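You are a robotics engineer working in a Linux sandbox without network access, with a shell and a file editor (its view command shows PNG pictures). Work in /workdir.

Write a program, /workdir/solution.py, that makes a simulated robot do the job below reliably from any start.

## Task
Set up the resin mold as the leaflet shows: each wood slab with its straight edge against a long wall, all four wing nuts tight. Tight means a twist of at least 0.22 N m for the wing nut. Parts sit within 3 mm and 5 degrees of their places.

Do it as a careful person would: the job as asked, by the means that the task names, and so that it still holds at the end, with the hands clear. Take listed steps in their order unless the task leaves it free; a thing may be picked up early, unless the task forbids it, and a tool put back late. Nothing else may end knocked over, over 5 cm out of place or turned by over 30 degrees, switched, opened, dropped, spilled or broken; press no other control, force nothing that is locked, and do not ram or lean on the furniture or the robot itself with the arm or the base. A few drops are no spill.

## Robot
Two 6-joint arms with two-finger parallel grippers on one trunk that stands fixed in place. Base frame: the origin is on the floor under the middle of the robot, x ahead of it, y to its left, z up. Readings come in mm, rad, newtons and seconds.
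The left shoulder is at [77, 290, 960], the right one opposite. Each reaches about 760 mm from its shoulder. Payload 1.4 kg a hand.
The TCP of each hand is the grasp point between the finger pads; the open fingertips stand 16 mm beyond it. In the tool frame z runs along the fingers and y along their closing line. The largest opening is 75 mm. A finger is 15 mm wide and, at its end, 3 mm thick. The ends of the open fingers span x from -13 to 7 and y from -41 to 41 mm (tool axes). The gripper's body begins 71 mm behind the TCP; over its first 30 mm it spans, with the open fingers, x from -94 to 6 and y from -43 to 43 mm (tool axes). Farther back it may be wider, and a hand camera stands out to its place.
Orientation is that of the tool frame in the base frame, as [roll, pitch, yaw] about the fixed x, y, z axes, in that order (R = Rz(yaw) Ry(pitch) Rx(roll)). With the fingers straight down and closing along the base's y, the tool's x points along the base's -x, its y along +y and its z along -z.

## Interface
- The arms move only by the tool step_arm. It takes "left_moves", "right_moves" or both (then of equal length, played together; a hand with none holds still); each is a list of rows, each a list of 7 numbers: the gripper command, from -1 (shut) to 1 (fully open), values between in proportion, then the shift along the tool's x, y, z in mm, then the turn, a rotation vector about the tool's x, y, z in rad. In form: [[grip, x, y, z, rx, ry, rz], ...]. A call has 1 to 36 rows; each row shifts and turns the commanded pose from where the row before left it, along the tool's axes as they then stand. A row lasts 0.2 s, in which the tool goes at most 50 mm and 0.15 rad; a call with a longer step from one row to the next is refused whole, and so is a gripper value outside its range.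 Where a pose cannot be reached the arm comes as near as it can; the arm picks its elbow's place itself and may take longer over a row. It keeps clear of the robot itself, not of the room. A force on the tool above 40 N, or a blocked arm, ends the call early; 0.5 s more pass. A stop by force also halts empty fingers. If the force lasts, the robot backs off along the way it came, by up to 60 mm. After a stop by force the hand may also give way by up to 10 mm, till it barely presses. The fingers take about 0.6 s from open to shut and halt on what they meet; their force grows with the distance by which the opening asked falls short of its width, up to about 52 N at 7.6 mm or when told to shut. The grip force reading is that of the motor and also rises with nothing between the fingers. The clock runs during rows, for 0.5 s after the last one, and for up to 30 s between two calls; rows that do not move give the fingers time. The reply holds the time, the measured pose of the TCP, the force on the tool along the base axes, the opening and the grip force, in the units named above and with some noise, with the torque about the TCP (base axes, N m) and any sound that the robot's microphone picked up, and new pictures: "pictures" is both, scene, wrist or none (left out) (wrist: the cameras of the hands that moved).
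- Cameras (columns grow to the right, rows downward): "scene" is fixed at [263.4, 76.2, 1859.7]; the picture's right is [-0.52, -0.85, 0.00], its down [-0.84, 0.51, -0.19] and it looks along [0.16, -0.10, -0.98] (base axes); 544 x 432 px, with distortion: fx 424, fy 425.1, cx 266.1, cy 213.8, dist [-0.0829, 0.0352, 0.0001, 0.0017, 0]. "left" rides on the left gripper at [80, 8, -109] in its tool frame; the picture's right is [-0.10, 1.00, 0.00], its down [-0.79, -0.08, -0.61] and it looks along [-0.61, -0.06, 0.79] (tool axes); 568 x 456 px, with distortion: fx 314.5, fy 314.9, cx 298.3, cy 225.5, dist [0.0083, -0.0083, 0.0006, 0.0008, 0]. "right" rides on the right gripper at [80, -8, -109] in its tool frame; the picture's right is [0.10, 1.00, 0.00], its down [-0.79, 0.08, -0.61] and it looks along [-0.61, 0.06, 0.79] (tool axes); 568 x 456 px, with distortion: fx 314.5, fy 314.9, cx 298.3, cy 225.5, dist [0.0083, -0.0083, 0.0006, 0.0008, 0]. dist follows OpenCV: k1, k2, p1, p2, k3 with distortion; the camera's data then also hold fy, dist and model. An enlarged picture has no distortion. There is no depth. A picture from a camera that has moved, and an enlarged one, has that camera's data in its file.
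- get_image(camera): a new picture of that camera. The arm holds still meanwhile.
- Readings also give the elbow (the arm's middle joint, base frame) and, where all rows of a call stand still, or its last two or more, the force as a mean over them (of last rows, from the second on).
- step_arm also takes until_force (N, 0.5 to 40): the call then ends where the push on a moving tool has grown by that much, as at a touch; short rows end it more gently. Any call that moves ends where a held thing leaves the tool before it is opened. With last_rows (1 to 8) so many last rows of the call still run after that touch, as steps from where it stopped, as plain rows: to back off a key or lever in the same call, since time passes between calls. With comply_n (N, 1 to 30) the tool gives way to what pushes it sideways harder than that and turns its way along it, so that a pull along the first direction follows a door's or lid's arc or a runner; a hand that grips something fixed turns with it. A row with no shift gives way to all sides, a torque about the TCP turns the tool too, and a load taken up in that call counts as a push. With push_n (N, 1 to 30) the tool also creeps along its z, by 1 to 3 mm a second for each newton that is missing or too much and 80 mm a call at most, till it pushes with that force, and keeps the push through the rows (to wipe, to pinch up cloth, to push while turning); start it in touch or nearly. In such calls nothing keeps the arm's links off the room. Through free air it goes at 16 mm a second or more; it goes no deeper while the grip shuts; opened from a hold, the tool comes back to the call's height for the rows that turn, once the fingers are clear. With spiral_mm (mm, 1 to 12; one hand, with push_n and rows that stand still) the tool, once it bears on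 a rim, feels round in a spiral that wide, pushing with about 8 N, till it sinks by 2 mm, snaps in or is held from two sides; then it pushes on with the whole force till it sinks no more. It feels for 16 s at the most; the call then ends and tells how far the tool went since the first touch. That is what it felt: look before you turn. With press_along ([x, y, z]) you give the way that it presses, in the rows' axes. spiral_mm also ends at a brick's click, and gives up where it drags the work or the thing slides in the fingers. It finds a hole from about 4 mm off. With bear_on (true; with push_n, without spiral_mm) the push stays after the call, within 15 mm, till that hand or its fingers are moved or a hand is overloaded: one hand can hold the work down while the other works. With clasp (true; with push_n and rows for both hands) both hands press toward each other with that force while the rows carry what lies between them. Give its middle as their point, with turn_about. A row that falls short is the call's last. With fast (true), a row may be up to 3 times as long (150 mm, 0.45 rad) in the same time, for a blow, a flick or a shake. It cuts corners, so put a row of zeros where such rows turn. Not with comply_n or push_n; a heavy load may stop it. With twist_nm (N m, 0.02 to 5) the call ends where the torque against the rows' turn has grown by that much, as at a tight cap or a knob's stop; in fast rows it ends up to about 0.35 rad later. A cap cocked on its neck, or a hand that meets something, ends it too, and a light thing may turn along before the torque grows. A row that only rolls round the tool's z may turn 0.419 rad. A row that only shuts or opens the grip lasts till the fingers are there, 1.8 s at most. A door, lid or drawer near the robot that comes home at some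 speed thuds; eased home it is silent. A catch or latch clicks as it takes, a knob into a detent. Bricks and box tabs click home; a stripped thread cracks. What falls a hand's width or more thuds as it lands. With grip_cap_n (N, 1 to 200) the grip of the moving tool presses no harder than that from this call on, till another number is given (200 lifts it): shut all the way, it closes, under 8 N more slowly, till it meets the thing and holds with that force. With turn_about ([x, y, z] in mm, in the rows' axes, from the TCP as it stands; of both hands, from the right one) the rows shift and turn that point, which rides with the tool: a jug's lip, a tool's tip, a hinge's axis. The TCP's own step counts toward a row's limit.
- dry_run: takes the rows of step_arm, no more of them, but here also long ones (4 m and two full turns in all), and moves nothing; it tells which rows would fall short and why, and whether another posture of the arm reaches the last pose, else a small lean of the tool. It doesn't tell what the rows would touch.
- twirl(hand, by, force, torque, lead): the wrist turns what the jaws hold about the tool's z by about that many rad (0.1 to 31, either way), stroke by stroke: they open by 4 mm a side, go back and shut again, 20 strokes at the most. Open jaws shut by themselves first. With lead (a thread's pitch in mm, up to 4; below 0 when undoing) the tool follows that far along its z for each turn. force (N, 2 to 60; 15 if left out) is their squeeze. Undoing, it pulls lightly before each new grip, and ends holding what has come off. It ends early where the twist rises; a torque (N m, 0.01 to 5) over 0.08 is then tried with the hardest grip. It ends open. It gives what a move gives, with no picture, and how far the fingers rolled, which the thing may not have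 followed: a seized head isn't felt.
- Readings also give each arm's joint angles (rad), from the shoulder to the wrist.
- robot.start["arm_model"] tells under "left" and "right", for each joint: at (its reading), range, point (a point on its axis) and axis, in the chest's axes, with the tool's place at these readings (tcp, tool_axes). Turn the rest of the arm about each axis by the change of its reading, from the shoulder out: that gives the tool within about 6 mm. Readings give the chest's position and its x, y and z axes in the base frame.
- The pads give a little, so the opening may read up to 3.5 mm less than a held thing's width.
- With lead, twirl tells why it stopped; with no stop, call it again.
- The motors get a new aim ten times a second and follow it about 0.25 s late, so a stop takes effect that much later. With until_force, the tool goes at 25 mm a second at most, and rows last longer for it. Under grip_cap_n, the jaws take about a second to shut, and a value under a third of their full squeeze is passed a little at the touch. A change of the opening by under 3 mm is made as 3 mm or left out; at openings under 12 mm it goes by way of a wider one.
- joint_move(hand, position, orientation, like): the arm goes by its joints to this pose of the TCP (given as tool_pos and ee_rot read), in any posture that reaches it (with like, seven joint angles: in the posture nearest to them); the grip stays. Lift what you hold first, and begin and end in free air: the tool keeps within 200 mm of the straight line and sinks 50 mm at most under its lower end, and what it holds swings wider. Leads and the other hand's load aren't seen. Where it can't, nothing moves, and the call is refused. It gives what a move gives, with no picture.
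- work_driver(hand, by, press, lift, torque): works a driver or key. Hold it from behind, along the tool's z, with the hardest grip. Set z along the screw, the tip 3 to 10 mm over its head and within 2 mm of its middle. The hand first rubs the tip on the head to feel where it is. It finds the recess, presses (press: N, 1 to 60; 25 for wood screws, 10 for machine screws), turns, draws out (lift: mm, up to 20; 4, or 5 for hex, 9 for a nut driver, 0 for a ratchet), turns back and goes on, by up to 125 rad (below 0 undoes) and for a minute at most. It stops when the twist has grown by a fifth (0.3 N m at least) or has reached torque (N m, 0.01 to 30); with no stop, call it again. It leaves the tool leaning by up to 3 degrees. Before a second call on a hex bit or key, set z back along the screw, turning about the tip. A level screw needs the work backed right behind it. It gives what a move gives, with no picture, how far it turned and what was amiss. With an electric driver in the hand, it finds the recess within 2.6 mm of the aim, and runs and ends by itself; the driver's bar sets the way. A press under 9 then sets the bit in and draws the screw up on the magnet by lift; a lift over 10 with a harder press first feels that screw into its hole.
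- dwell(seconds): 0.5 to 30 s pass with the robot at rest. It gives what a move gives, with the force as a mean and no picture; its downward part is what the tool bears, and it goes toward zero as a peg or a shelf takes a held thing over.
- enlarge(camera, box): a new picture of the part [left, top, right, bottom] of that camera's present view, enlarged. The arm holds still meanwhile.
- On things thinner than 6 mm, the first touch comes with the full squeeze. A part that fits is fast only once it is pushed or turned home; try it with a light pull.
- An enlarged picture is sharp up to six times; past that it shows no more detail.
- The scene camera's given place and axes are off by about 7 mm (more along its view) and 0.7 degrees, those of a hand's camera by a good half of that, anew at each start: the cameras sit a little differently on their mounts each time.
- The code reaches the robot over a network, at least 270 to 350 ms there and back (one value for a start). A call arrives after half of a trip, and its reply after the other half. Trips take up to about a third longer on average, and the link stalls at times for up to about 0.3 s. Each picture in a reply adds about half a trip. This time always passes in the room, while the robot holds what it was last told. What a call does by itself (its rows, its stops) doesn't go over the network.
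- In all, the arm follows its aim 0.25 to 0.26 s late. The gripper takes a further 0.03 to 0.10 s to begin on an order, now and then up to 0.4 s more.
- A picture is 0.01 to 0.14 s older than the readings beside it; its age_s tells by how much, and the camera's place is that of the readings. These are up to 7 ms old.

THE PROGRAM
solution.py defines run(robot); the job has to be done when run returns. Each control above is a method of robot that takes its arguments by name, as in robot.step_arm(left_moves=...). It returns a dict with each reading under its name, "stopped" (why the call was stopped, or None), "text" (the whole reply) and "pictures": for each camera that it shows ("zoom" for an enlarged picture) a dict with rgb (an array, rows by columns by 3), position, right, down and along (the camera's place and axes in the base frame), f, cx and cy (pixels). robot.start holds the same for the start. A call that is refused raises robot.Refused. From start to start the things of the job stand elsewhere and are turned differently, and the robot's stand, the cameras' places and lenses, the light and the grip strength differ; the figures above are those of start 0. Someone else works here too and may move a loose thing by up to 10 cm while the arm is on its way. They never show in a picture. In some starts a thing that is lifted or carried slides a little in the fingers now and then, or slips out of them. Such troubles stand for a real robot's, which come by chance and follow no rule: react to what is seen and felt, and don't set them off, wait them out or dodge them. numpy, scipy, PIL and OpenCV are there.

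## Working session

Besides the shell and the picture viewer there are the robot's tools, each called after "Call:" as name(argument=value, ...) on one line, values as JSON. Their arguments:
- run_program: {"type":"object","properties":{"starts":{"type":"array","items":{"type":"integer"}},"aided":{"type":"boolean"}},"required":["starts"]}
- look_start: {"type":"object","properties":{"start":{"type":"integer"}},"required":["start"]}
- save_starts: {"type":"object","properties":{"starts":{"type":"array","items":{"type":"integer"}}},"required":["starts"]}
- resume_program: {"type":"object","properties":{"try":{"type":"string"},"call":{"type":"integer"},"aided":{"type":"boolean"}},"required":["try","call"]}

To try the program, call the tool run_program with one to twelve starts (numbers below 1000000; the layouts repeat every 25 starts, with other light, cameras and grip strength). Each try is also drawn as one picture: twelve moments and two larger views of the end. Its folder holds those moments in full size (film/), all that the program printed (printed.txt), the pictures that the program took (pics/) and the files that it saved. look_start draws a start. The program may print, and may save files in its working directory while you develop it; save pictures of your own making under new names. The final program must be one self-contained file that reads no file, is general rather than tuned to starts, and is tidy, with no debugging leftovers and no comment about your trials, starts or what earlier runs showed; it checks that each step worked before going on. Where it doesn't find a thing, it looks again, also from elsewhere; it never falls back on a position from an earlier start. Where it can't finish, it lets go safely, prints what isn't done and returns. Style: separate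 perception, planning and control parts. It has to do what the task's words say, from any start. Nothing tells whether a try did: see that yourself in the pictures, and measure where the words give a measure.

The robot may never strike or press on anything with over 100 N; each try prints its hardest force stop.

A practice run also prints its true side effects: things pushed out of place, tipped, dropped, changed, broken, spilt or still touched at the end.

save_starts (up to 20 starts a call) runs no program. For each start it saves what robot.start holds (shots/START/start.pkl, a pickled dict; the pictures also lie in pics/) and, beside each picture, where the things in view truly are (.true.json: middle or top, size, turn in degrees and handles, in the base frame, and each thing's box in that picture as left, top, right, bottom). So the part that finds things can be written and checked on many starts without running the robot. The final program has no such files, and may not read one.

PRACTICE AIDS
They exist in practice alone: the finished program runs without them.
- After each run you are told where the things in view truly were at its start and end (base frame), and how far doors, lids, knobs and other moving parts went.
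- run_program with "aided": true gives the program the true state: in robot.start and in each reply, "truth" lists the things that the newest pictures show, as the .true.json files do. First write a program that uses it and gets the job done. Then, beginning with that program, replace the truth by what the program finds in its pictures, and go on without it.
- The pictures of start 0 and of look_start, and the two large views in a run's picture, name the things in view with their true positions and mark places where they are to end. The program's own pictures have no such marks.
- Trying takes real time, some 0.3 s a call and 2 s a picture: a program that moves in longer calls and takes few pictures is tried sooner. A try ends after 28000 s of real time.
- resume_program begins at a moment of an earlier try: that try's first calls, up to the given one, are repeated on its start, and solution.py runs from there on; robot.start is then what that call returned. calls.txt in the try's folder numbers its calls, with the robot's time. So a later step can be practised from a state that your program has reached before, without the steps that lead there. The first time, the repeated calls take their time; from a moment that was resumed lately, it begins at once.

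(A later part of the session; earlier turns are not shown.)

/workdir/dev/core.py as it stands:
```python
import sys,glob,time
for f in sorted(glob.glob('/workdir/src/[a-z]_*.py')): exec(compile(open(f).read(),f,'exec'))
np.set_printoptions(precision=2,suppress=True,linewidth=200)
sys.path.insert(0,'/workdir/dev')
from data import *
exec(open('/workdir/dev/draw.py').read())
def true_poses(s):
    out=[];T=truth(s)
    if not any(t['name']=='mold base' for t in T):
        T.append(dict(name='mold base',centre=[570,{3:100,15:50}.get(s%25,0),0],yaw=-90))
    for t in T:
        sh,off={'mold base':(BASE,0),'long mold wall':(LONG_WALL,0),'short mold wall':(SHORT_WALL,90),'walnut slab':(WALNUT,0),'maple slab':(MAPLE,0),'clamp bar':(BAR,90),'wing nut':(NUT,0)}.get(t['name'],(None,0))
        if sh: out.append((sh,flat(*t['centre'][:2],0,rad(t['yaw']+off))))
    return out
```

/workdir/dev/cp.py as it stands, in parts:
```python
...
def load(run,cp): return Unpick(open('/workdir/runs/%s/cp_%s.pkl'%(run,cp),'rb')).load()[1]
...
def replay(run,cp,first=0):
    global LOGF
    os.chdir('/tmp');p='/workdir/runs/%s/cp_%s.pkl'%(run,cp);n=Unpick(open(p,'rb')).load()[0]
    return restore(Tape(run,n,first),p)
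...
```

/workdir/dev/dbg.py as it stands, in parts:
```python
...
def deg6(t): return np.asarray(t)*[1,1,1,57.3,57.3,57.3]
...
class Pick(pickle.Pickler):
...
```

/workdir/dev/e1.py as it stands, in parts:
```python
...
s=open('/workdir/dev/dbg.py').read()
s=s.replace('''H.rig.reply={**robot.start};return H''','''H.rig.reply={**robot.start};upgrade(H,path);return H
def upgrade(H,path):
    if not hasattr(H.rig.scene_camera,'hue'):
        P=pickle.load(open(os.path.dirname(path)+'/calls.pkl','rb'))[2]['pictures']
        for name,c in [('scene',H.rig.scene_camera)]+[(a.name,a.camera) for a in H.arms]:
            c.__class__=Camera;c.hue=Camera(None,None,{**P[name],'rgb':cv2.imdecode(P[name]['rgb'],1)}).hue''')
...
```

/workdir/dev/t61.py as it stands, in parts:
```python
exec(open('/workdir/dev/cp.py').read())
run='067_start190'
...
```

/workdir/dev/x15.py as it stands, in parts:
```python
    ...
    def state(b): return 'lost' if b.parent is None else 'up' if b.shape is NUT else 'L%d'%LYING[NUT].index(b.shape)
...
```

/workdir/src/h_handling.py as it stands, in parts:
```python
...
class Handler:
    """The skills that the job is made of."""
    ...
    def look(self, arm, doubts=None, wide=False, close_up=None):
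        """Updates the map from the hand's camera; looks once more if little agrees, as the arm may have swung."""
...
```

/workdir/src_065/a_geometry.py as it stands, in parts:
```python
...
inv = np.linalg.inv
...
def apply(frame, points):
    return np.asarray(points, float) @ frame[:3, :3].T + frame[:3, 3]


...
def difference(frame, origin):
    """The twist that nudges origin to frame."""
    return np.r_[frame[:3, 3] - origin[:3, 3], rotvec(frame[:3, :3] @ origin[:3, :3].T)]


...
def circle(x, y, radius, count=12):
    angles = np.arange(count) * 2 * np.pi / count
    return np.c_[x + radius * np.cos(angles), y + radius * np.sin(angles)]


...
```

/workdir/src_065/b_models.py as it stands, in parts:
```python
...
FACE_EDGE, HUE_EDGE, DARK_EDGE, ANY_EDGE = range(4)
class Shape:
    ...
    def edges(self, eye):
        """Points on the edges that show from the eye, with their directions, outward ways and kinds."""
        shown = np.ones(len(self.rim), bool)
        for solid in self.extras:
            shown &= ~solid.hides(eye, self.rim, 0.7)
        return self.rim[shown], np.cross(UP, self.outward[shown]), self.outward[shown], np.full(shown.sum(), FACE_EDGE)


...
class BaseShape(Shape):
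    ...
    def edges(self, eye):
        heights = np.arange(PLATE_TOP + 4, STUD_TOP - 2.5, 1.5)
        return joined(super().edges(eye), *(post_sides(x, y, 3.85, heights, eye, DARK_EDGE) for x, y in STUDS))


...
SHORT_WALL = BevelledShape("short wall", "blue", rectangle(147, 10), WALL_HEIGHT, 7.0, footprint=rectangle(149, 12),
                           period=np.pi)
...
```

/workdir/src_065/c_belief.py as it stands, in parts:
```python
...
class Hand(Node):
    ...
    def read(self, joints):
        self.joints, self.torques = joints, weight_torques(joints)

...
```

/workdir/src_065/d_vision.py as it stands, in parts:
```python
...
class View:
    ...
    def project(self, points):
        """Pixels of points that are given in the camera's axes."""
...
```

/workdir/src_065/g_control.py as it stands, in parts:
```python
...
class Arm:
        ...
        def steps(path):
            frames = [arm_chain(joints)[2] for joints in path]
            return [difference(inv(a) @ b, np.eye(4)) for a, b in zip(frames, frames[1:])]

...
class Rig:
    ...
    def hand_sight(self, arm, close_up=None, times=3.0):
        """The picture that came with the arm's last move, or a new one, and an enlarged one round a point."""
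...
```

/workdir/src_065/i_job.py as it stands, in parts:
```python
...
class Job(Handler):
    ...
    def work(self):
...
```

View /workdir/view/o270.png

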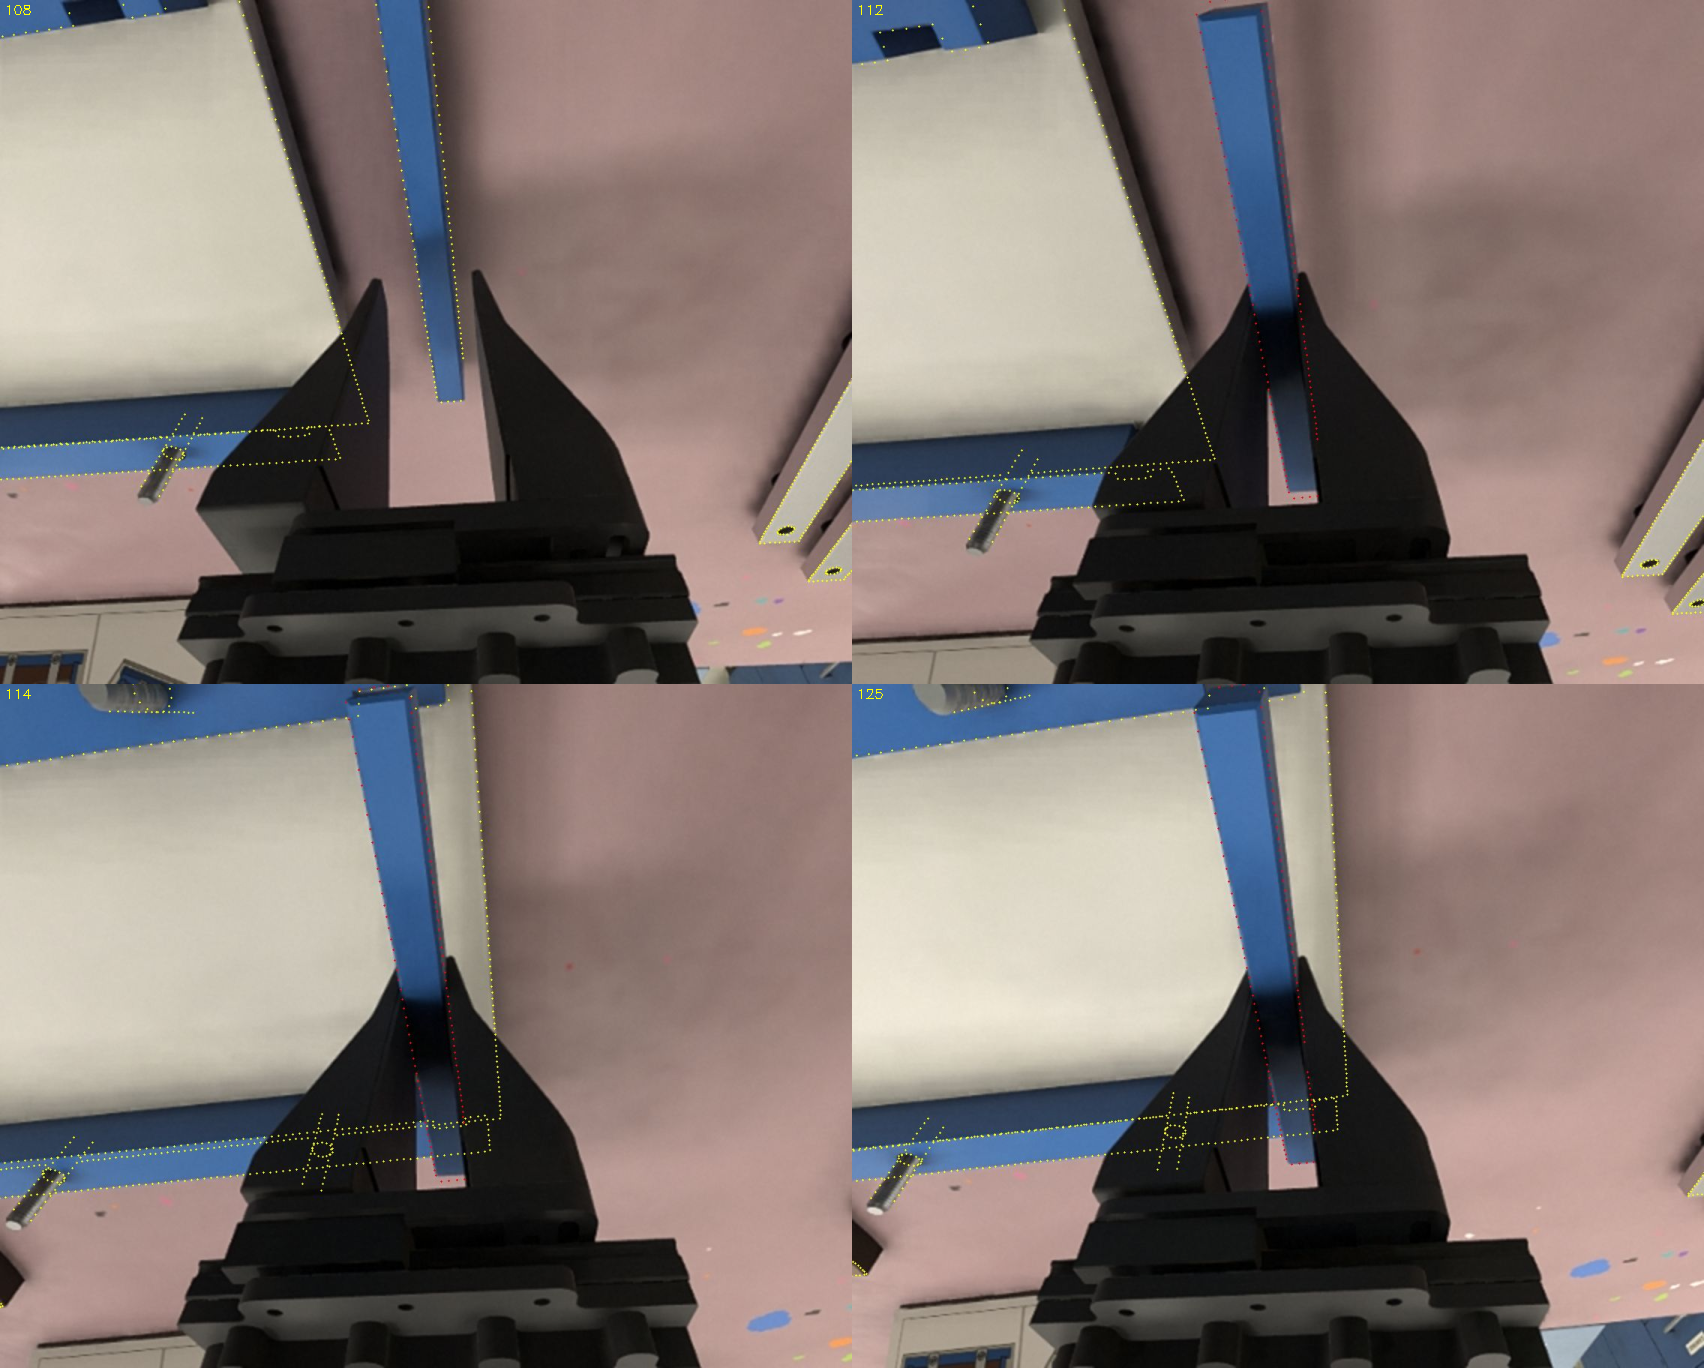

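```bash
cd /workdir && sed -n 1,330p src/d_vision.py
```

```text
# ======================================================================================
# Perception: pictures, and fitting the models to their edges
# ======================================================================================
def picture_pose(picture):
    axes = np.array([picture["right"], picture["down"], picture["along"]], float).T
    return pose(Rotation.from_matrix(axes).as_matrix(), picture["position"])


class View:
    """One picture with its lens's data."""

    def __init__(self, picture):
        self.rgb = np.ascontiguousarray(picture["rgb"], np.float32)
        self.size = np.array(self.rgb.shape[1::-1])
        self.focal = np.array([picture["f"], picture.get("fy", picture["f"])], float)
        self.centre = np.array([picture["cx"], picture["cy"]], float) - 0.5
        self.dist = np.asarray(picture.get("dist", np.zeros(5)), float)

    def project(self, points):
        """Pixels of points that are given in the camera's axes."""
        xy = np.clip(points[..., :2] / np.maximum(points[..., 2:], 1.0), -1.6, 1.6)
        x, y = xy[..., 0], xy[..., 1]
        k1, k2, p1, p2, k3 = self.dist
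        r2 = x * x + y * y
        radial = 1 + r2 * (k1 + r2 * (k2 + r2 * k3))
        distorted = np.stack([x * radial + 2 * p1 * x * y + p2 * (r2 + 2 * x * x),
                              y * radial + p1 * (r2 + 2 * y * y) + 2 * p2 * x * y], axis=-1)
        return distorted * self.focal + self.centre

    def shows(self, pixels, border=3):
        return ((pixels > border) & (pixels < self.size - 1 - border)).all(axis=-1)

    def sample(self, pixels):
        grid = pixels.reshape(len(pixels), -1, 2).astype(np.float32)
        out = cv2.remap(self.rgb, grid[..., 0], grid[..., 1], cv2.INTER_CUBIC, borderMode=cv2.BORDER_REPLICATE)
        return out.reshape(pixels.shape[:-1] + (3,)).clip(0, 255)


def tint(rgb):
    """Redness, blueness and brightness on logarithmic scales."""
    red, green, blue = np.moveaxis(np.log(rgb + 12.0), -1, 0)
    return np.stack([red - green, blue - green, green], axis=-1)


def hidden(eye, points, blockers):
    """Which points lie behind one of the blockers: (pose, solids, margin)."""
    out = np.zeros(len(points), bool)
    for frame, solids, margin in blockers:
        back = inv(frame)
        local_eye, local = apply(back, eye), apply(back, points)
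        for solid in solids:
            out |= solid.hides(local_eye, local, margin)
    return out


def face_tint(view, lens, body, blockers):
    """The usual tint of what shows of a body's top face, or None."""
    frame, shape = body.pose, body.shape
    if shape.face is None:
        return np.zeros(3)
    world = apply(frame, shape.face)
    pixels = view.project(apply(inv(lens), world))
    shown = view.shows(pixels)
    shown[shown] = ~hidden(lens[:3, 3], world[shown], blockers + [(frame, shape.extras, 0.7)])
    return np.median(tint(view.sample(pixels[shown])), axis=0) if shown.sum() >= 3 else None


def find_edges(view, lens, body, blockers, reach):
    """Looks across each visible edge of a body, up to reach pixels to either side.

    Returns the edge points, their normals in the picture, for each the positions along
    the normal and the merits of the best few edges found there, and the points' weights.
    """
    frame = body.pose
    to_camera = inv(lens) @ frame
    points, tangents, normals, kinds = body.shape.edges(inv(to_camera)[:3, 3])
    local = apply(to_camera, points)
    pixels = view.project(local)
    keep = view.shows(pixels) & (local[:, 2] > 30)
    if keep.sum() >= 6:
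        keep[keep] = ~hidden(lens[:3, 3], apply(frame, points[keep]), blockers)
    face = face_tint(view, lens, body, blockers) if keep.sum() >= 6 else None
    if face is None:
        return None
    points, tangents, normals, kinds, pixels = (a[keep] for a in (points, tangents, normals, kinds, pixels))
    along = view.project(apply(to_camera, points + 0.5 * tangents)) - pixels
    outward = view.project(apply(to_camera, points + 0.5 * normals)) - pixels
    weight = np.minimum(norm(along, axis=1), 1.5)
    along /= np.maximum(norm(along, axis=1, keepdims=True), 1e-9)
    across = along[:, ::-1] * [1, -1]
    across *= np.where((across * outward).sum(axis=1) < 0, -1, 1)[:, None]

    offsets = np.arange(-reach - 4, reach + 4.1, 0.5)
    line = pixels[:, None] + offsets[:, None] * across[:, None]
    profile = sum(view.sample(line + k * along[:, None]) for k in (-1, 0, 1)) / 3
    strength = 2 * norm(ndimage.gaussian_filter1d(profile, 1.5, axis=1, order=1), axis=2)
    tints = tint(ndimage.uniform_filter1d(profile, 3, axis=1))
    inside, outside = np.roll(tints, 5, axis=1), np.roll(tints, -5, axis=1)
    scale = np.where(kinds[:, None, None] == HUE_EDGE, [0.25, 0.25, 1.2],
                     [0.09, 0.09, 0.55 if body.shape.colour == "metal" else 0.3])
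    like_inside, like_outside = (1 / (1 + (((t - face) / scale) ** 2).sum(axis=2)) for t in (inside, outside))
    darker_inside = np.clip((outside - inside)[..., 2] / 0.3, 0, 1)
    bounding = like_inside * (1.15 - like_outside)
    fitting = np.choose(kinds[:, None], [bounding, bounding, darker_inside, 0.4])
    merit = fitting * strength ** 2 / (strength ** 2 + 49)
    before, after = np.roll(strength, 1, axis=1), np.roll(strength, -1, axis=1)
    merit *= (strength > before) & (strength >= after) & (strength > 3) & (np.abs(offsets) <= reach)
    exact = offsets + 0.25 * (before - after) / np.minimum(before - 2 * strength + after, -1e-6)
    best = np.argsort(-merit, axis=1)[:, :3]
    found = np.take_along_axis(exact, best, axis=1) + (pixels * across).sum(axis=1, keepdims=True)
    return points, across, found, np.take_along_axis(merit, best, axis=1), weight


def fit(belief, views, camera, bodies, screens=list, reaches=(10, 5, 2.5), start=None):
    """Updates the belief till the bodies' edges and those in the views agree.

    All views are from the camera as it stands. screens() lists what else hides things.
    start is a change of the belief's state to begin from.
    """
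    size = len(belief.covariance)
    moved = np.zeros(size) if start is None else start.copy()
    belief.step(moved)
    coarsest = min(view.focal[0] for view in views)
    for reach in reaches:
        matches, lens = [], camera.pose
        blockers = [(body.pose, body.shape.solids, 1.0) for body in bodies]
        for (index, body), view in itertools.product(enumerate(bodies), views):
            others = [] if body.shape.face is None else screens() + blockers[:index] + blockers[index + 1:]
            zoom = view.focal[0] / coarsest
            edges = find_edges(view, lens, body, others, np.ceil(reach * zoom))
            if edges is not None:
                matches.append((body, view, zoom, edges))
        for width in np.geomspace(0.6, 0.2, 4) * reach:
            information, gradient = np.zeros((size, size)), np.zeros(size)
            tally = {body: np.zeros(2) for body in bodies}
            lens, camera_twists = camera.pose, belief.twists(camera)
            for body, view, zoom, (points, across, found, merit, weight) in matches:
                world = apply(body.pose, points)
                local = apply(inv(lens), world)
                errors = (view.project(local) * across).sum(axis=1, keepdims=True) - found
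                trust = merit / (1 + (errors / (width * zoom)) ** 2) ** 2
                pick = trust.argmax(axis=1)[:, None]
                error, trust, merit = (np.take_along_axis(a, pick, axis=1)[:, 0] for a in (errors, trust, merit))
                agrees = (np.abs(error) < body.shape.slack + 0.5 * zoom) & (merit > 0.04)
                tally[body] += [weight.sum(), weight @ agrees]
                pull = across * view.focal / local[:, 2:]
                pull = np.c_[pull, -(pull * local[:, :2]).sum(axis=1) / local[:, 2]] @ lens[:3, :3].T
                slopes = np.c_[pull, np.cross(world, pull)]
                weights = weight * trust / (zoom * (0.9 + 0.3 * width) ** 2)
                twists = belief.twists(body) - camera_twists
                information += twists.T @ (slopes.T @ (slopes * weights[:, None])) @ twists
                gradient += twists.T @ (slopes.T @ (weights * error))
            system = np.eye(size) + belief.covariance @ information
            change = np.linalg.solve(system, belief.covariance @ (information @ moved - gradient)) - moved
            belief.step(change)
            moved += change
    covariance = np.linalg.solve(system, belief.covariance)
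    belief.covariance = (covariance + covariance.T) / 2
    for body, (seen, agreeing) in tally.items():
        body.seen, body.support = seen, agreeing / max(seen, 1)
    return matches


# ======================================================================================
# Perception: colours, and searching for things by them
# ======================================================================================
# Tints relative to the table's: usual value and tolerance.
COLOURS = {"table": ((0, 0, -0.1), (0.06, 0.06, 0.6)),
           "blue": ((-0.54, 0.37, -0.2), (0.2, 0.13, 0.3)),
           "white": ((-0.16, -0.05, 0.35), (0.08, 0.07, 0.25)),
           "metal": ((-0.15, -0.04, 0.1), (0.06, 0.06, 0.55)),
           "paper": ((-0.15, -0.08, 0.0), (0.07, 0.08, 0.4)),
           "maple": ((0.0, -0.36, 0.17), (0.1, 0.12, 0.35)),
           "walnut": ((0.1, -0.2, -0.6), (0.08, 0.08, 0.35)),
           "bark": ((0.05, -0.2, -0.9), (0.1, 0.1, 0.45))}
DARK = 4.2  # the brightness under which a hue tells little


class Camera(Node):
    """A camera's pose, and the redness and blueness that its colour cast gives the pink table top."""

    def __init__(self, parent, local, picture):
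        super().__init__(parent, local)
        view, spots = View(picture), [(x, y, TABLE_HEIGHT) for x in range(320, 700, 6) for y in range(-400, 560, 6)]
        pixels = view.project(apply(inv(picture_pose(picture)), np.array(spots)))
        tints = tint(view.sample(pixels[view.shows(pixels)]))
        hues = tints[tints[:, 2] > DARK, :2]
        self.hue = np.median(hues[hues.sum(axis=1) > np.percentile(hues.sum(axis=1), 70)], axis=0)
        self.hue = self.table_tint(view)[:2]

    def table_tint(self, view):
        """The tint of the table top in one of this camera's views."""
        tints = tint(cv2.blur(view.rgb, (5, 5))[::4, ::4]).reshape(-1, 3)
        near = tints[(norm(tints[:, :2] - self.hue, axis=1) < 0.06) & (tints[:, 2] > DARK)]
        if len(near) < 100:
            return np.r_[self.hue, np.percentile(tints[:, 2], 65)]
        return np.r_[np.median(near[:, :2], axis=0), np.percentile(near[:, 2], 65)]


def likeness(tints, colour, table):
    """How well each tint is the colour's, from 0 to 1."""
    usual, tolerance = COLOURS[colour]
    off = (((tints - table - usual) / tolerance) ** 2).sum(axis=-1)
    return (1 / (1 + (off / 2) ** 2)).astype(np.float32)


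def clear_pixels(view, lens, blockers):
    """1 where none of the blockers covers the picture, else 0."""
    mask = np.ones(view.rgb.shape[:2], np.float32)
    for frame, solids, _ in blockers:
        for solid in solids:
            corners = apply(inv(lens) @ frame, solid.corners)
            corners[:, 2] = np.maximum(corners[:, 2], 10)
            pixels = corners[:, :2] / corners[:, 2:] * view.focal + view.centre
            cv2.fillConvexPoly(mask, cv2.convexHull(pixels.round().astype(np.int32)), 0)
    return cv2.erode(mask, np.ones((5, 5), np.uint8))


def sweep(belief, view, camera, bodies, table, blockers=()):
    """The change of the belief that moves the bodies, as one, to where their colours agree best."""
    lens, pivot = camera.pose, bodies[0].pose[:3, 3]
    clear, tints = clear_pixels(view, lens, blockers), tint(cv2.GaussianBlur(view.rgb, (0, 0), 0.8))
    maps = {body.shape.colour: (likeness(tints, body.shape.colour, table) - 0.4) * clear for body in bodies}
    probes = []
    for body in bodies:
        shape = body.shape
        every = max(1, len(shape.rim) // 70)
        rim, outward = shape.rim[::every], shape.outward[::every]
        depth = min(6.0, shape.width / 4)
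        points = np.vstack([rim - depth * outward, rim + depth * outward])
        probes.append((shape.colour, apply(body.pose, points) - pivot, np.repeat([every, -0.7 * every], len(rim))))
    relative = belief.relative(bodies[0], camera)
    covariance = relative @ belief.covariance @ relative.T + np.diag(spread(0.05, 0.01) ** 2)
    root, random = np.linalg.cholesky(covariance), np.random.default_rng(0)
    samples = 1.3 * random.normal(size=(2000, 6))
    for blur in (6, 4, 3, 2, 1.5, 1):
        twists = samples @ root.T
        turns, scores = Rotation.from_rotvec(twists[:, 3:]).as_matrix(), np.zeros(len(twists))
        for colour, points, weights in probes:
            moved = points @ turns.transpose(0, 2, 1) + pivot + twists[:, None, :3]
            pixels = view.project(apply(inv(lens), moved)).astype(np.float32)
            soft = cv2.GaussianBlur(maps[colour], (0, 0), blur)
            scores += cv2.remap(soft, pixels[..., 0], pixels[..., 1], cv2.INTER_LINEAR) @ weights
        scores -= 0.004 * np.abs(scores).max() * (samples ** 2).sum(axis=1)
        best = samples[np.argsort(-scores)[:25]]
        mix = random.integers(len(best), size=(3, 800))
        samples = np.vstack([best, best[mix[0] // 2] + 0.5 * (best[mix[1]] - best[mix[2]])])
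    return belief.covariance @ relative.T @ np.linalg.solve(covariance, root @ best[0])


class TopView:
    """What some views from one place show of a level plane, seen from straight above."""

    def __init__(self, views, lens, blockers, z, bounds, step):
        self.step, self.origin = step, np.asarray(bounds[0], float)
        xs, ys = (np.arange(low, high, step) for low, high in zip(*bounds))
        local = apply(inv(lens), np.dstack([*np.meshgrid(xs, ys), np.full((len(ys), len(xs)), z)])).astype(np.float32)
        rgb, self.known = np.zeros(local.shape, np.float32), np.zeros(local.shape[:2], bool)
        for view in sorted(views, key=lambda view: view.focal[0]):
            pixels = view.project(local).astype(np.float32)
            clear = cv2.remap(clear_pixels(view, lens, blockers), pixels, None, cv2.INTER_NEAREST) > 0
            shown = clear & view.shows(pixels, 0) & (local[..., 2] > 30)
            rgb[shown] = cv2.remap(cv2.GaussianBlur(view.rgb, (0, 0), 0.7), pixels, None, cv2.INTER_LINEAR)[shown]
            self.known |= shown
        self.tints, self.allowed = tint(rgb), 1

    def likeness(self, colour, table):
        return likeness(self.tints, colour, table) * self.known

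    def cells(self, points):
        return ((np.asarray(points)[..., :2] - self.origin) / self.step).round().astype(np.int32)

    def keep_within(self, outline):
        """Lets only places be proposed that are well inside the outline."""
        mask = cv2.fillConvexPoly(np.zeros(self.known.shape, np.uint8), self.cells(outline), 1)
        self.allowed = cv2.erode(mask, np.ones((round(16 / self.step),) * 2, np.uint8))

    def places(self, scores, yaws, least, size, count):
        """The places (x, y, yaw) with the best scores, none within a rectangle of this size round another."""
        scores, out = scores * self.allowed, []
        while len(out) < count and scores.max() > least:
            row, column = np.unravel_index(scores.argmax(), scores.shape)
            out.append((*(self.origin + self.step * np.array([column, row])), yaws[row, column]))
            taken = apply(flat(*out[-1][:2], 0, out[-1][2]), at_height(rectangle(*size), 0))
            cv2.fillConvexPoly(scores, self.cells(taken), -1)
        return out


def table_outline(top, table):
    """The corners of the table's top, from its colour."""
    mask = cv2.morphologyEx((top.likeness("table", table) > 0.5).astype(np.uint8), cv2.MORPH_OPEN, np.ones((5, 5)))
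    _, labels, stats, _ = cv2.connectedComponentsWithStats(mask)
    large = 1 + np.flatnonzero(stats[1:, cv2.CC_STAT_AREA] > 0.1 * stats[1:, cv2.CC_STAT_AREA].max())
    cells = cv2.findNonZero(np.isin(labels, large).astype(np.uint8))
    return top.origin + top.step * cv2.convexHull(cells)[:, 0]


def propose_long(top, shape, table, count, perched):
    """Places (x, y, yaw) where a face of the shape's colour and size stands out; unless perched, from the table."""
    colour, around = top.likeness(shape.colour, table), top.likeness("table", table)
    if shape.kind is NUT:
        colour *= 1 - top.likeness("white", table)
    reach = int(np.hypot(shape.length, shape.width) / 2 / top.step) + 8
    best, best_yaw = np.zeros_like(colour), np.zeros_like(colour)
    for yaw in rad(np.arange(0, 180, 15 if shape.kind is NUT else 3)):
        masks = []
        for grown in (-3, 3, 17):
            corners = rectangle(shape.length + grown, np.ptp(shape.outline[:, 1]) + grown) @ rot_z(yaw)[:2, :2].T
            masks.append(cv2.fillConvexPoly(np.zeros((2 * reach + 1,) * 2, np.float32),
                                            (16 * (corners / top.step + reach)).astype(np.int32), 1, shift=4))
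        face, ring = masks[0] / masks[0].sum(), (masks[2] - masks[1]) / (masks[2] - masks[1]).sum()
        score = cv2.filter2D(colour, -1, face - 0.8 * ring, borderType=cv2.BORDER_CONSTANT)
        if not perched:
            score *= 0.3 + 0.7 * cv2.filter2D(around, -1, ring)
        best_yaw[score > best] = yaw
        best = np.maximum(best, score)
    return top.places(best, best_yaw, 0.05 if shape.kind is NUT else 0.1, (1.5 * shape.length, 2 * shape.width), count)


def propose_nuts(top, shape, table, count, perched):
    """Places (x, y, 0) where a dark spot lies in a light, grey ring."""
    radius = top.step * np.hypot(*np.mgrid[-30:31, -30:31])

    def mean(image, inner, outer):
        kernel = ((radius >= inner) & (radius <= outer)).astype(np.float32)
        return cv2.filter2D(image.astype(np.float32), -1, kernel / kernel.sum())

    light = top.tints[..., 2]
    contrast = np.clip(mean(light, 5, 8) - mean(light, 0, 2.5), 0, 1)
    grey = mean(top.likeness(shape.colour, table), 5, 8)
```

```bash
cd /workdir && sed -n '/def update/,/def drop_missing/p' src/e_world.py; cat > dev/t62.py <<'E'
exec(open('/workdir/dev/cp.py').read())
run,cp,n=sys.argv[1],sys.argv[2],int(sys.argv[3])
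J=replay(run,cp);W=J.world
class Stop(BaseException): pass
old=Handler.look
def spy(self,arm,*a,**k):
    if REC.n>=n: raise Stop(arm)
    return old(self,arm,*a,**k)
Handler.look=spy
try: J.work()
except Stop as s: arm=s.args[0]
Handler.look=old;os.chdir('/tmp')
body=arm.load;s0=body.state.copy()
sight=J.rig.hand_sight(arm);v=sight.views[0]
def draw():
    k=8;im=cv2.resize(v.rgb.astype(np.uint8),None,fx=k,fy=k,interpolation=cv2.INTER_CUBIC)
    T=inv(arm.camera.pose)@body.pose;P,_,_,K=body.shape.edges(inv(T)[:3,3])
    for p,kk in zip(v.project(apply(T,P)),K): cv2.circle(im,(int(round(p[0]*k+(k-1)/2)),int(round(p[1]*k+(k-1)/2))),2,(255,0,0) if kk==HUE_EDGE else (255,255,0),-1)
    return np.vstack([im[0:100*k,220*k:310*k],im[260*k:340*k,240*k:330*k]])
print('eye in wall',(inv(body.pose)@arm.camera.pose)[:3,3])
a=draw();J.look(arm);b=draw();print(deg6(difference(body.state,s0)),body.seen,body.support)
cv2.imwrite('/workdir/view/z.png',np.hstack([a,b])[:,:,::-1])
E
python dev/t62.py 068_start270 03 112
```

```text
    def update(self, sight, doubts=None, wide=False):
        """Fits all in sight. Where that goes badly it searches by colour: first for a shift of the
        whole view, then for each doubted body within its spread."""
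        before, outcomes, doubts = self.belief.save(), [], doubts or {}
        large = [body for body in self.in_sight(sight) if body.shape.kind is not NUT]
        still = [body for body in large if body.parent is not sight.camera.parent]
        searches = [(None, []), (None, still)][::-1 if wide else 1]
        searches += [(body, [other for other in self.group(body) if other in large]) for body in doubts]
        for doubted, group in searches:
            if outcomes and not group:
                continue
            self.belief.restore(before)
            if doubted is not None:
                self.belief.loosen(doubted, doubts[doubted])
            start = None
            if group:
                start = sweep(self.belief, sight.views[0], sight.camera, group, sight.table, sight.screens())
            self.refine(sight, start=start)
            seen, share = self.agreement()
            tallies = [(body.seen, body.support) for body in self.bodies]
            outcomes.append((seen * (share - 0.5) - 5 * len(outcomes), self.belief.save(), tallies))
            sure = all(self.confirms(body, 0.86 if isinstance(body.parent, Hand) else 0.7) for body in doubts)
            if sure and share > 0.75:
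                break
        _, best, tallies = max(outcomes, key=lambda outcome: outcome[0])
        self.belief.restore(best)
        for body, tally in zip(self.bodies, tallies):
            body.seen, body.support = tally

    def facing(self, sight, body):
        """1 if a long wall's notches show on the side where they are believed to be, -1 if on the other, else 0."""
        if body.shape is not LONG_WALL or body.support < 0.6:
            return 0
        blockers = self.blockers(sight, body)
        contrast = sum(notch_contrast(view, sight.camera.pose, body, blockers) for view in sight.views)
        return np.sign(contrast) * (abs(contrast) > 0.25)

    def drop_missing(self, sight):
eye in wall [-78.8  13.5 130.2]
[-0.3 -0.9  2.2  2.  -4.8 -0.9] 119.71676919582072 0.9999999999999999
```

View /workdir/view/z.png

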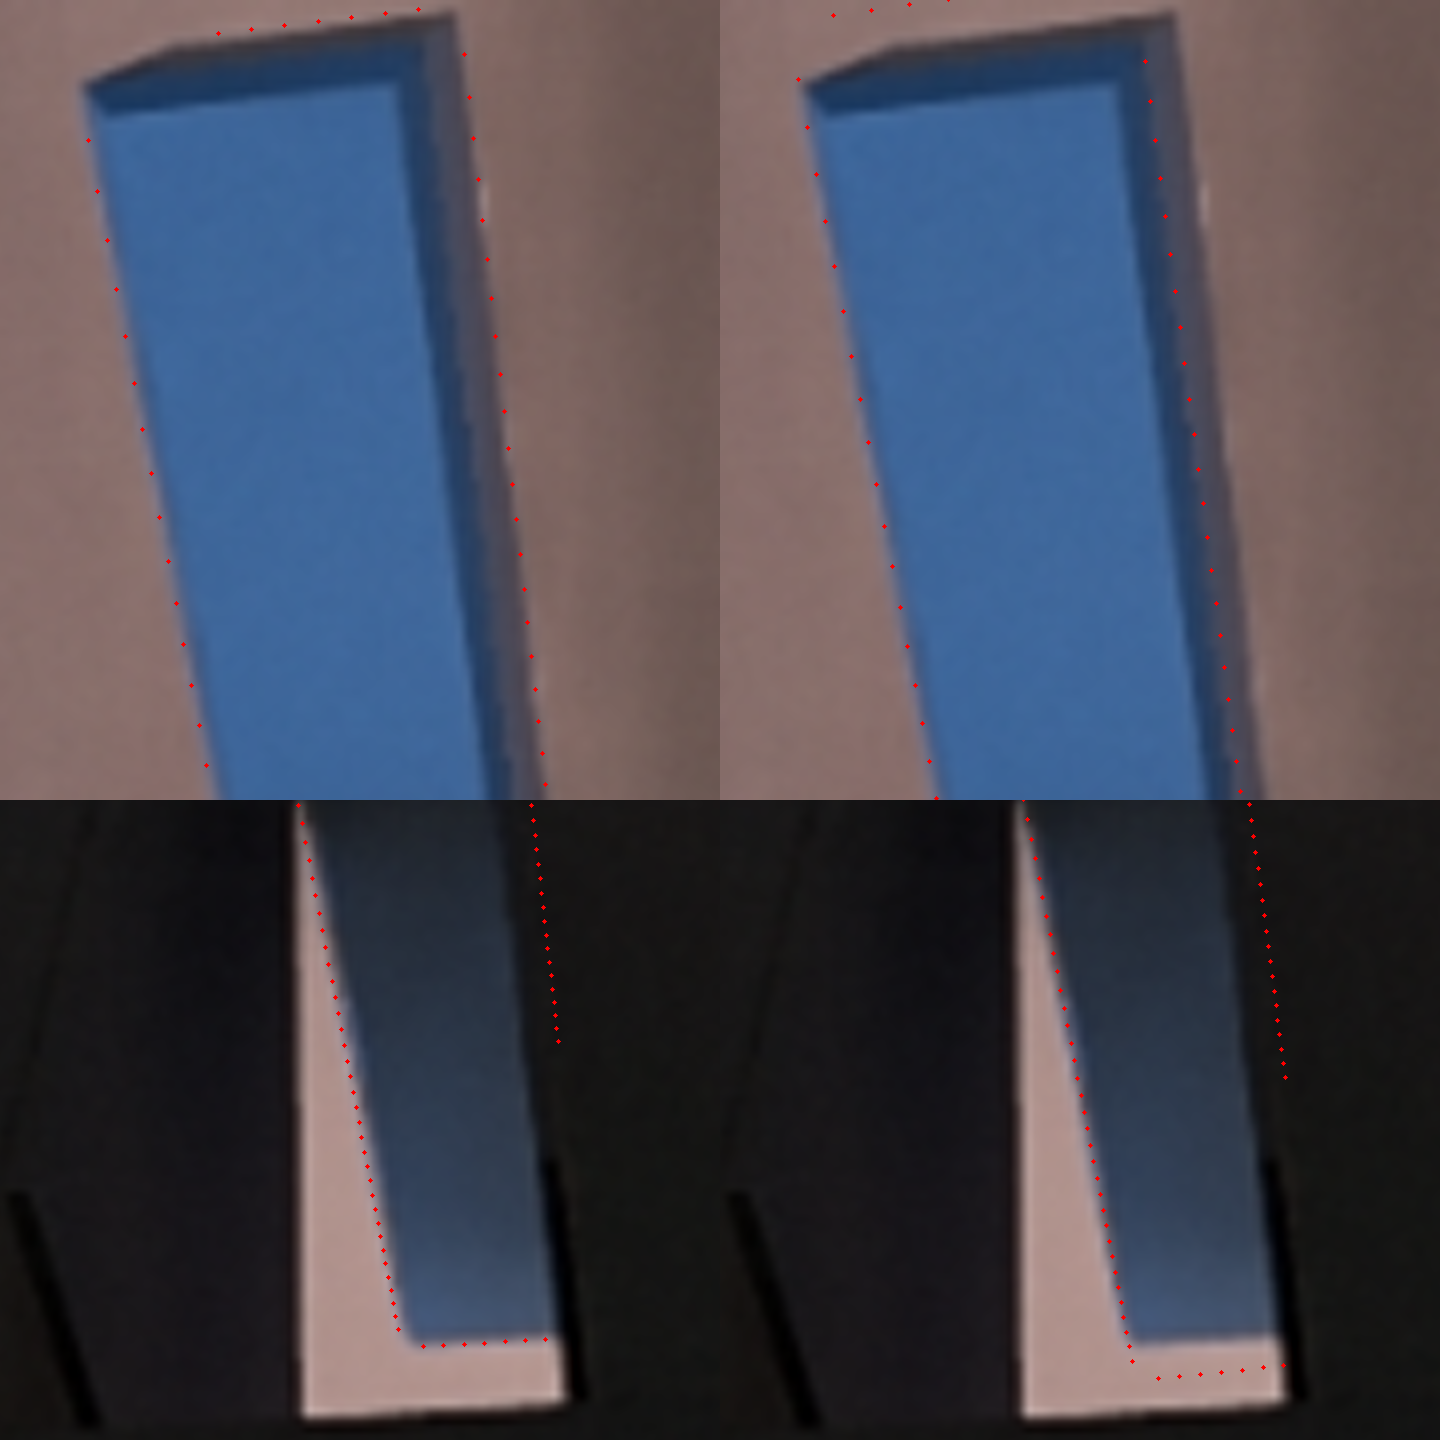

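```bash
cd /workdir && cat > dev/t63.py <<'E'
exec(open('/workdir/dev/cp.py').read())
# collects the state before each first look at a short wall in the hand
os.makedirs('/tmp/sw',exist_ok=True)
class Stop(BaseException): pass
old=Handler.look
for run in sys.argv[1:]:
    for cp in ('02','03','04'):
        try: J=replay(run,cp)
        except Exception as e: print(run,cp,e);continue
        st={'last':None,'k':0}
        def spy(self,arm,*a,**k):
            if self.done>int(cp): raise Stop
            if arm.load is not None and arm.load.shape is SHORT_WALL:
                st['k']=st['k']+1 if st['last'] is arm.load else 0
                if st['k']<3: Pick(open('/tmp/sw/%s_%03d_%d.pkl'%(run,REC.n,st['k']),'wb')).dump((self,arm.name,a,k))
            st['last']=arm.load
            return old(self,arm,*a,**k)
        Handler.look=spy
        try: J.done=int(cp);list(J.steps())[J.done][1]()
        except (Stop,Exception) as e: print(run,cp,REC.n,repr(e)[:60])
E
(python dev/t63.py $(cd runs; ls -d 068_*) > /tmp/o1 2>&1 & python dev/t63.py $(cd runs; ls -d 047_* 064_*) > /tmp/o2 2>&1; wait); cat /tmp/o1 /tmp/o2 | head -50; ls /tmp/sw | wc -l
```

```text
068_start262 02 74 Mishap('the long wall is not where it was')
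068_start266 04 146 Mishap('the short wall did not go in')
068_start268 02 57 Mishap('the right arm was stopped: stopped in row 6 (right h
068_start270 03 131 Mishap('the short wall did not go in')
047_start136 02 49 Mishap('the left arm was stopped: stopped in row 7 (left han
047_start139 02 84 Mishap('the left arm did not get where it was sent')
047_start140 02 31 Mishap('the left arm did not get where it was sent')
047_start140 03 99 Mishap('the fingers did not get over their place')
047_start140 04 113 Mishap('the fingers did not get over their place')
047_start141 02 100 Mishap('the left arm did not get where it was sent')
047_start141 03 106 Mishap('the left arm did not get where it was sent')
047_start141 04 118 Mishap('the fingers did not get over their place')
047_start142 02 33 Mishap('the left arm did not get where it was sent')
047_start142 03 95 Mishap('the fingers did not get over their place')
047_start142 04 110 Mishap('the right arm did not get where it was sent')
047_start143 02 39 Mishap('the right arm did not get where it was sent')
047_start143 04 111 Mishap('the fingers did not get over their place')
047_start144 02 37 Mishap('the left arm did not get where it was sent')
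047_start144 03 96 Mishap('the fingers did not get over their place')
047_start144 04 109 Mishap('the fingers did not get over their place')
047_start145 02 37 Mishap('the fingers did not get over their place')
047_start145 03 97 Mishap('the fingers did not get over their place')
047_start145 04 111 Mishap('the fingers did not get over their place')
047_start146 02 40 Mishap('the fingers did not get over their place')
047_start146 03 79 Mishap('the left arm did not get where it was sent')
047_start146 04 90 Mishap('the fingers did not get over their place')
047_start147 02 35 Mishap('the fingers did not get over their place')
047_start147 03 100 Mishap('the fingers did not get over their place')
047_start147 04 113 Mishap('the fingers did not get over their place')
064_start117 02 42 Mishap('the fingers did not get over their place')
064_start117 03 105 Mishap('the fingers did not get over their place')
064_start117 04 123 Mishap('the right arm did not get where it was sent')
064_start128 02 126 Mishap('the fingers did not get over their place')
064_start128 03 173 Mishap('the fingers did not get over their place')
064_start128 04 186 Mishap('the right arm did not get where it was sent')
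064_start134 02 47 Mishap('the left arm did not get where it was sent')
064_start134 03 112 Mishap('the fingers did not get over their place')
064_start134 04 142 Mishap('the fingers did not get over their place')
064_start179 02 41 Mishap('the right arm did not get where it was sent')
064_start179 03 107 Mishap('the fingers did not get over their place')
064_start179 04 120 Mishap('the right arm did not get where it was sent')
161
```

```bash
cd /workdir && sed -i "s/        st={'last':None,'k':0}/        st={'last':None,'k':0};grasps.cache_clear()/" dev/t63.py && rm /tmp/sw/047* /tmp/sw/064*; (python dev/t63.py $(cd runs; ls -d 047_* 064_*) > /tmp/o1 2>&1 & python dev/t63.py $(cd runs; ls -d 041_* 063_*) > /tmp/o2 2>&1; wait); cat /tmp/o1 /tmp/o2 | wc -l; ls /tmp/sw | wc -l;  ls /tmp/sw/*_0.pkl | wc -l
```

```text
24
374
151rm: cannot remove '/tmp/sw/064*': No such file or directory
```

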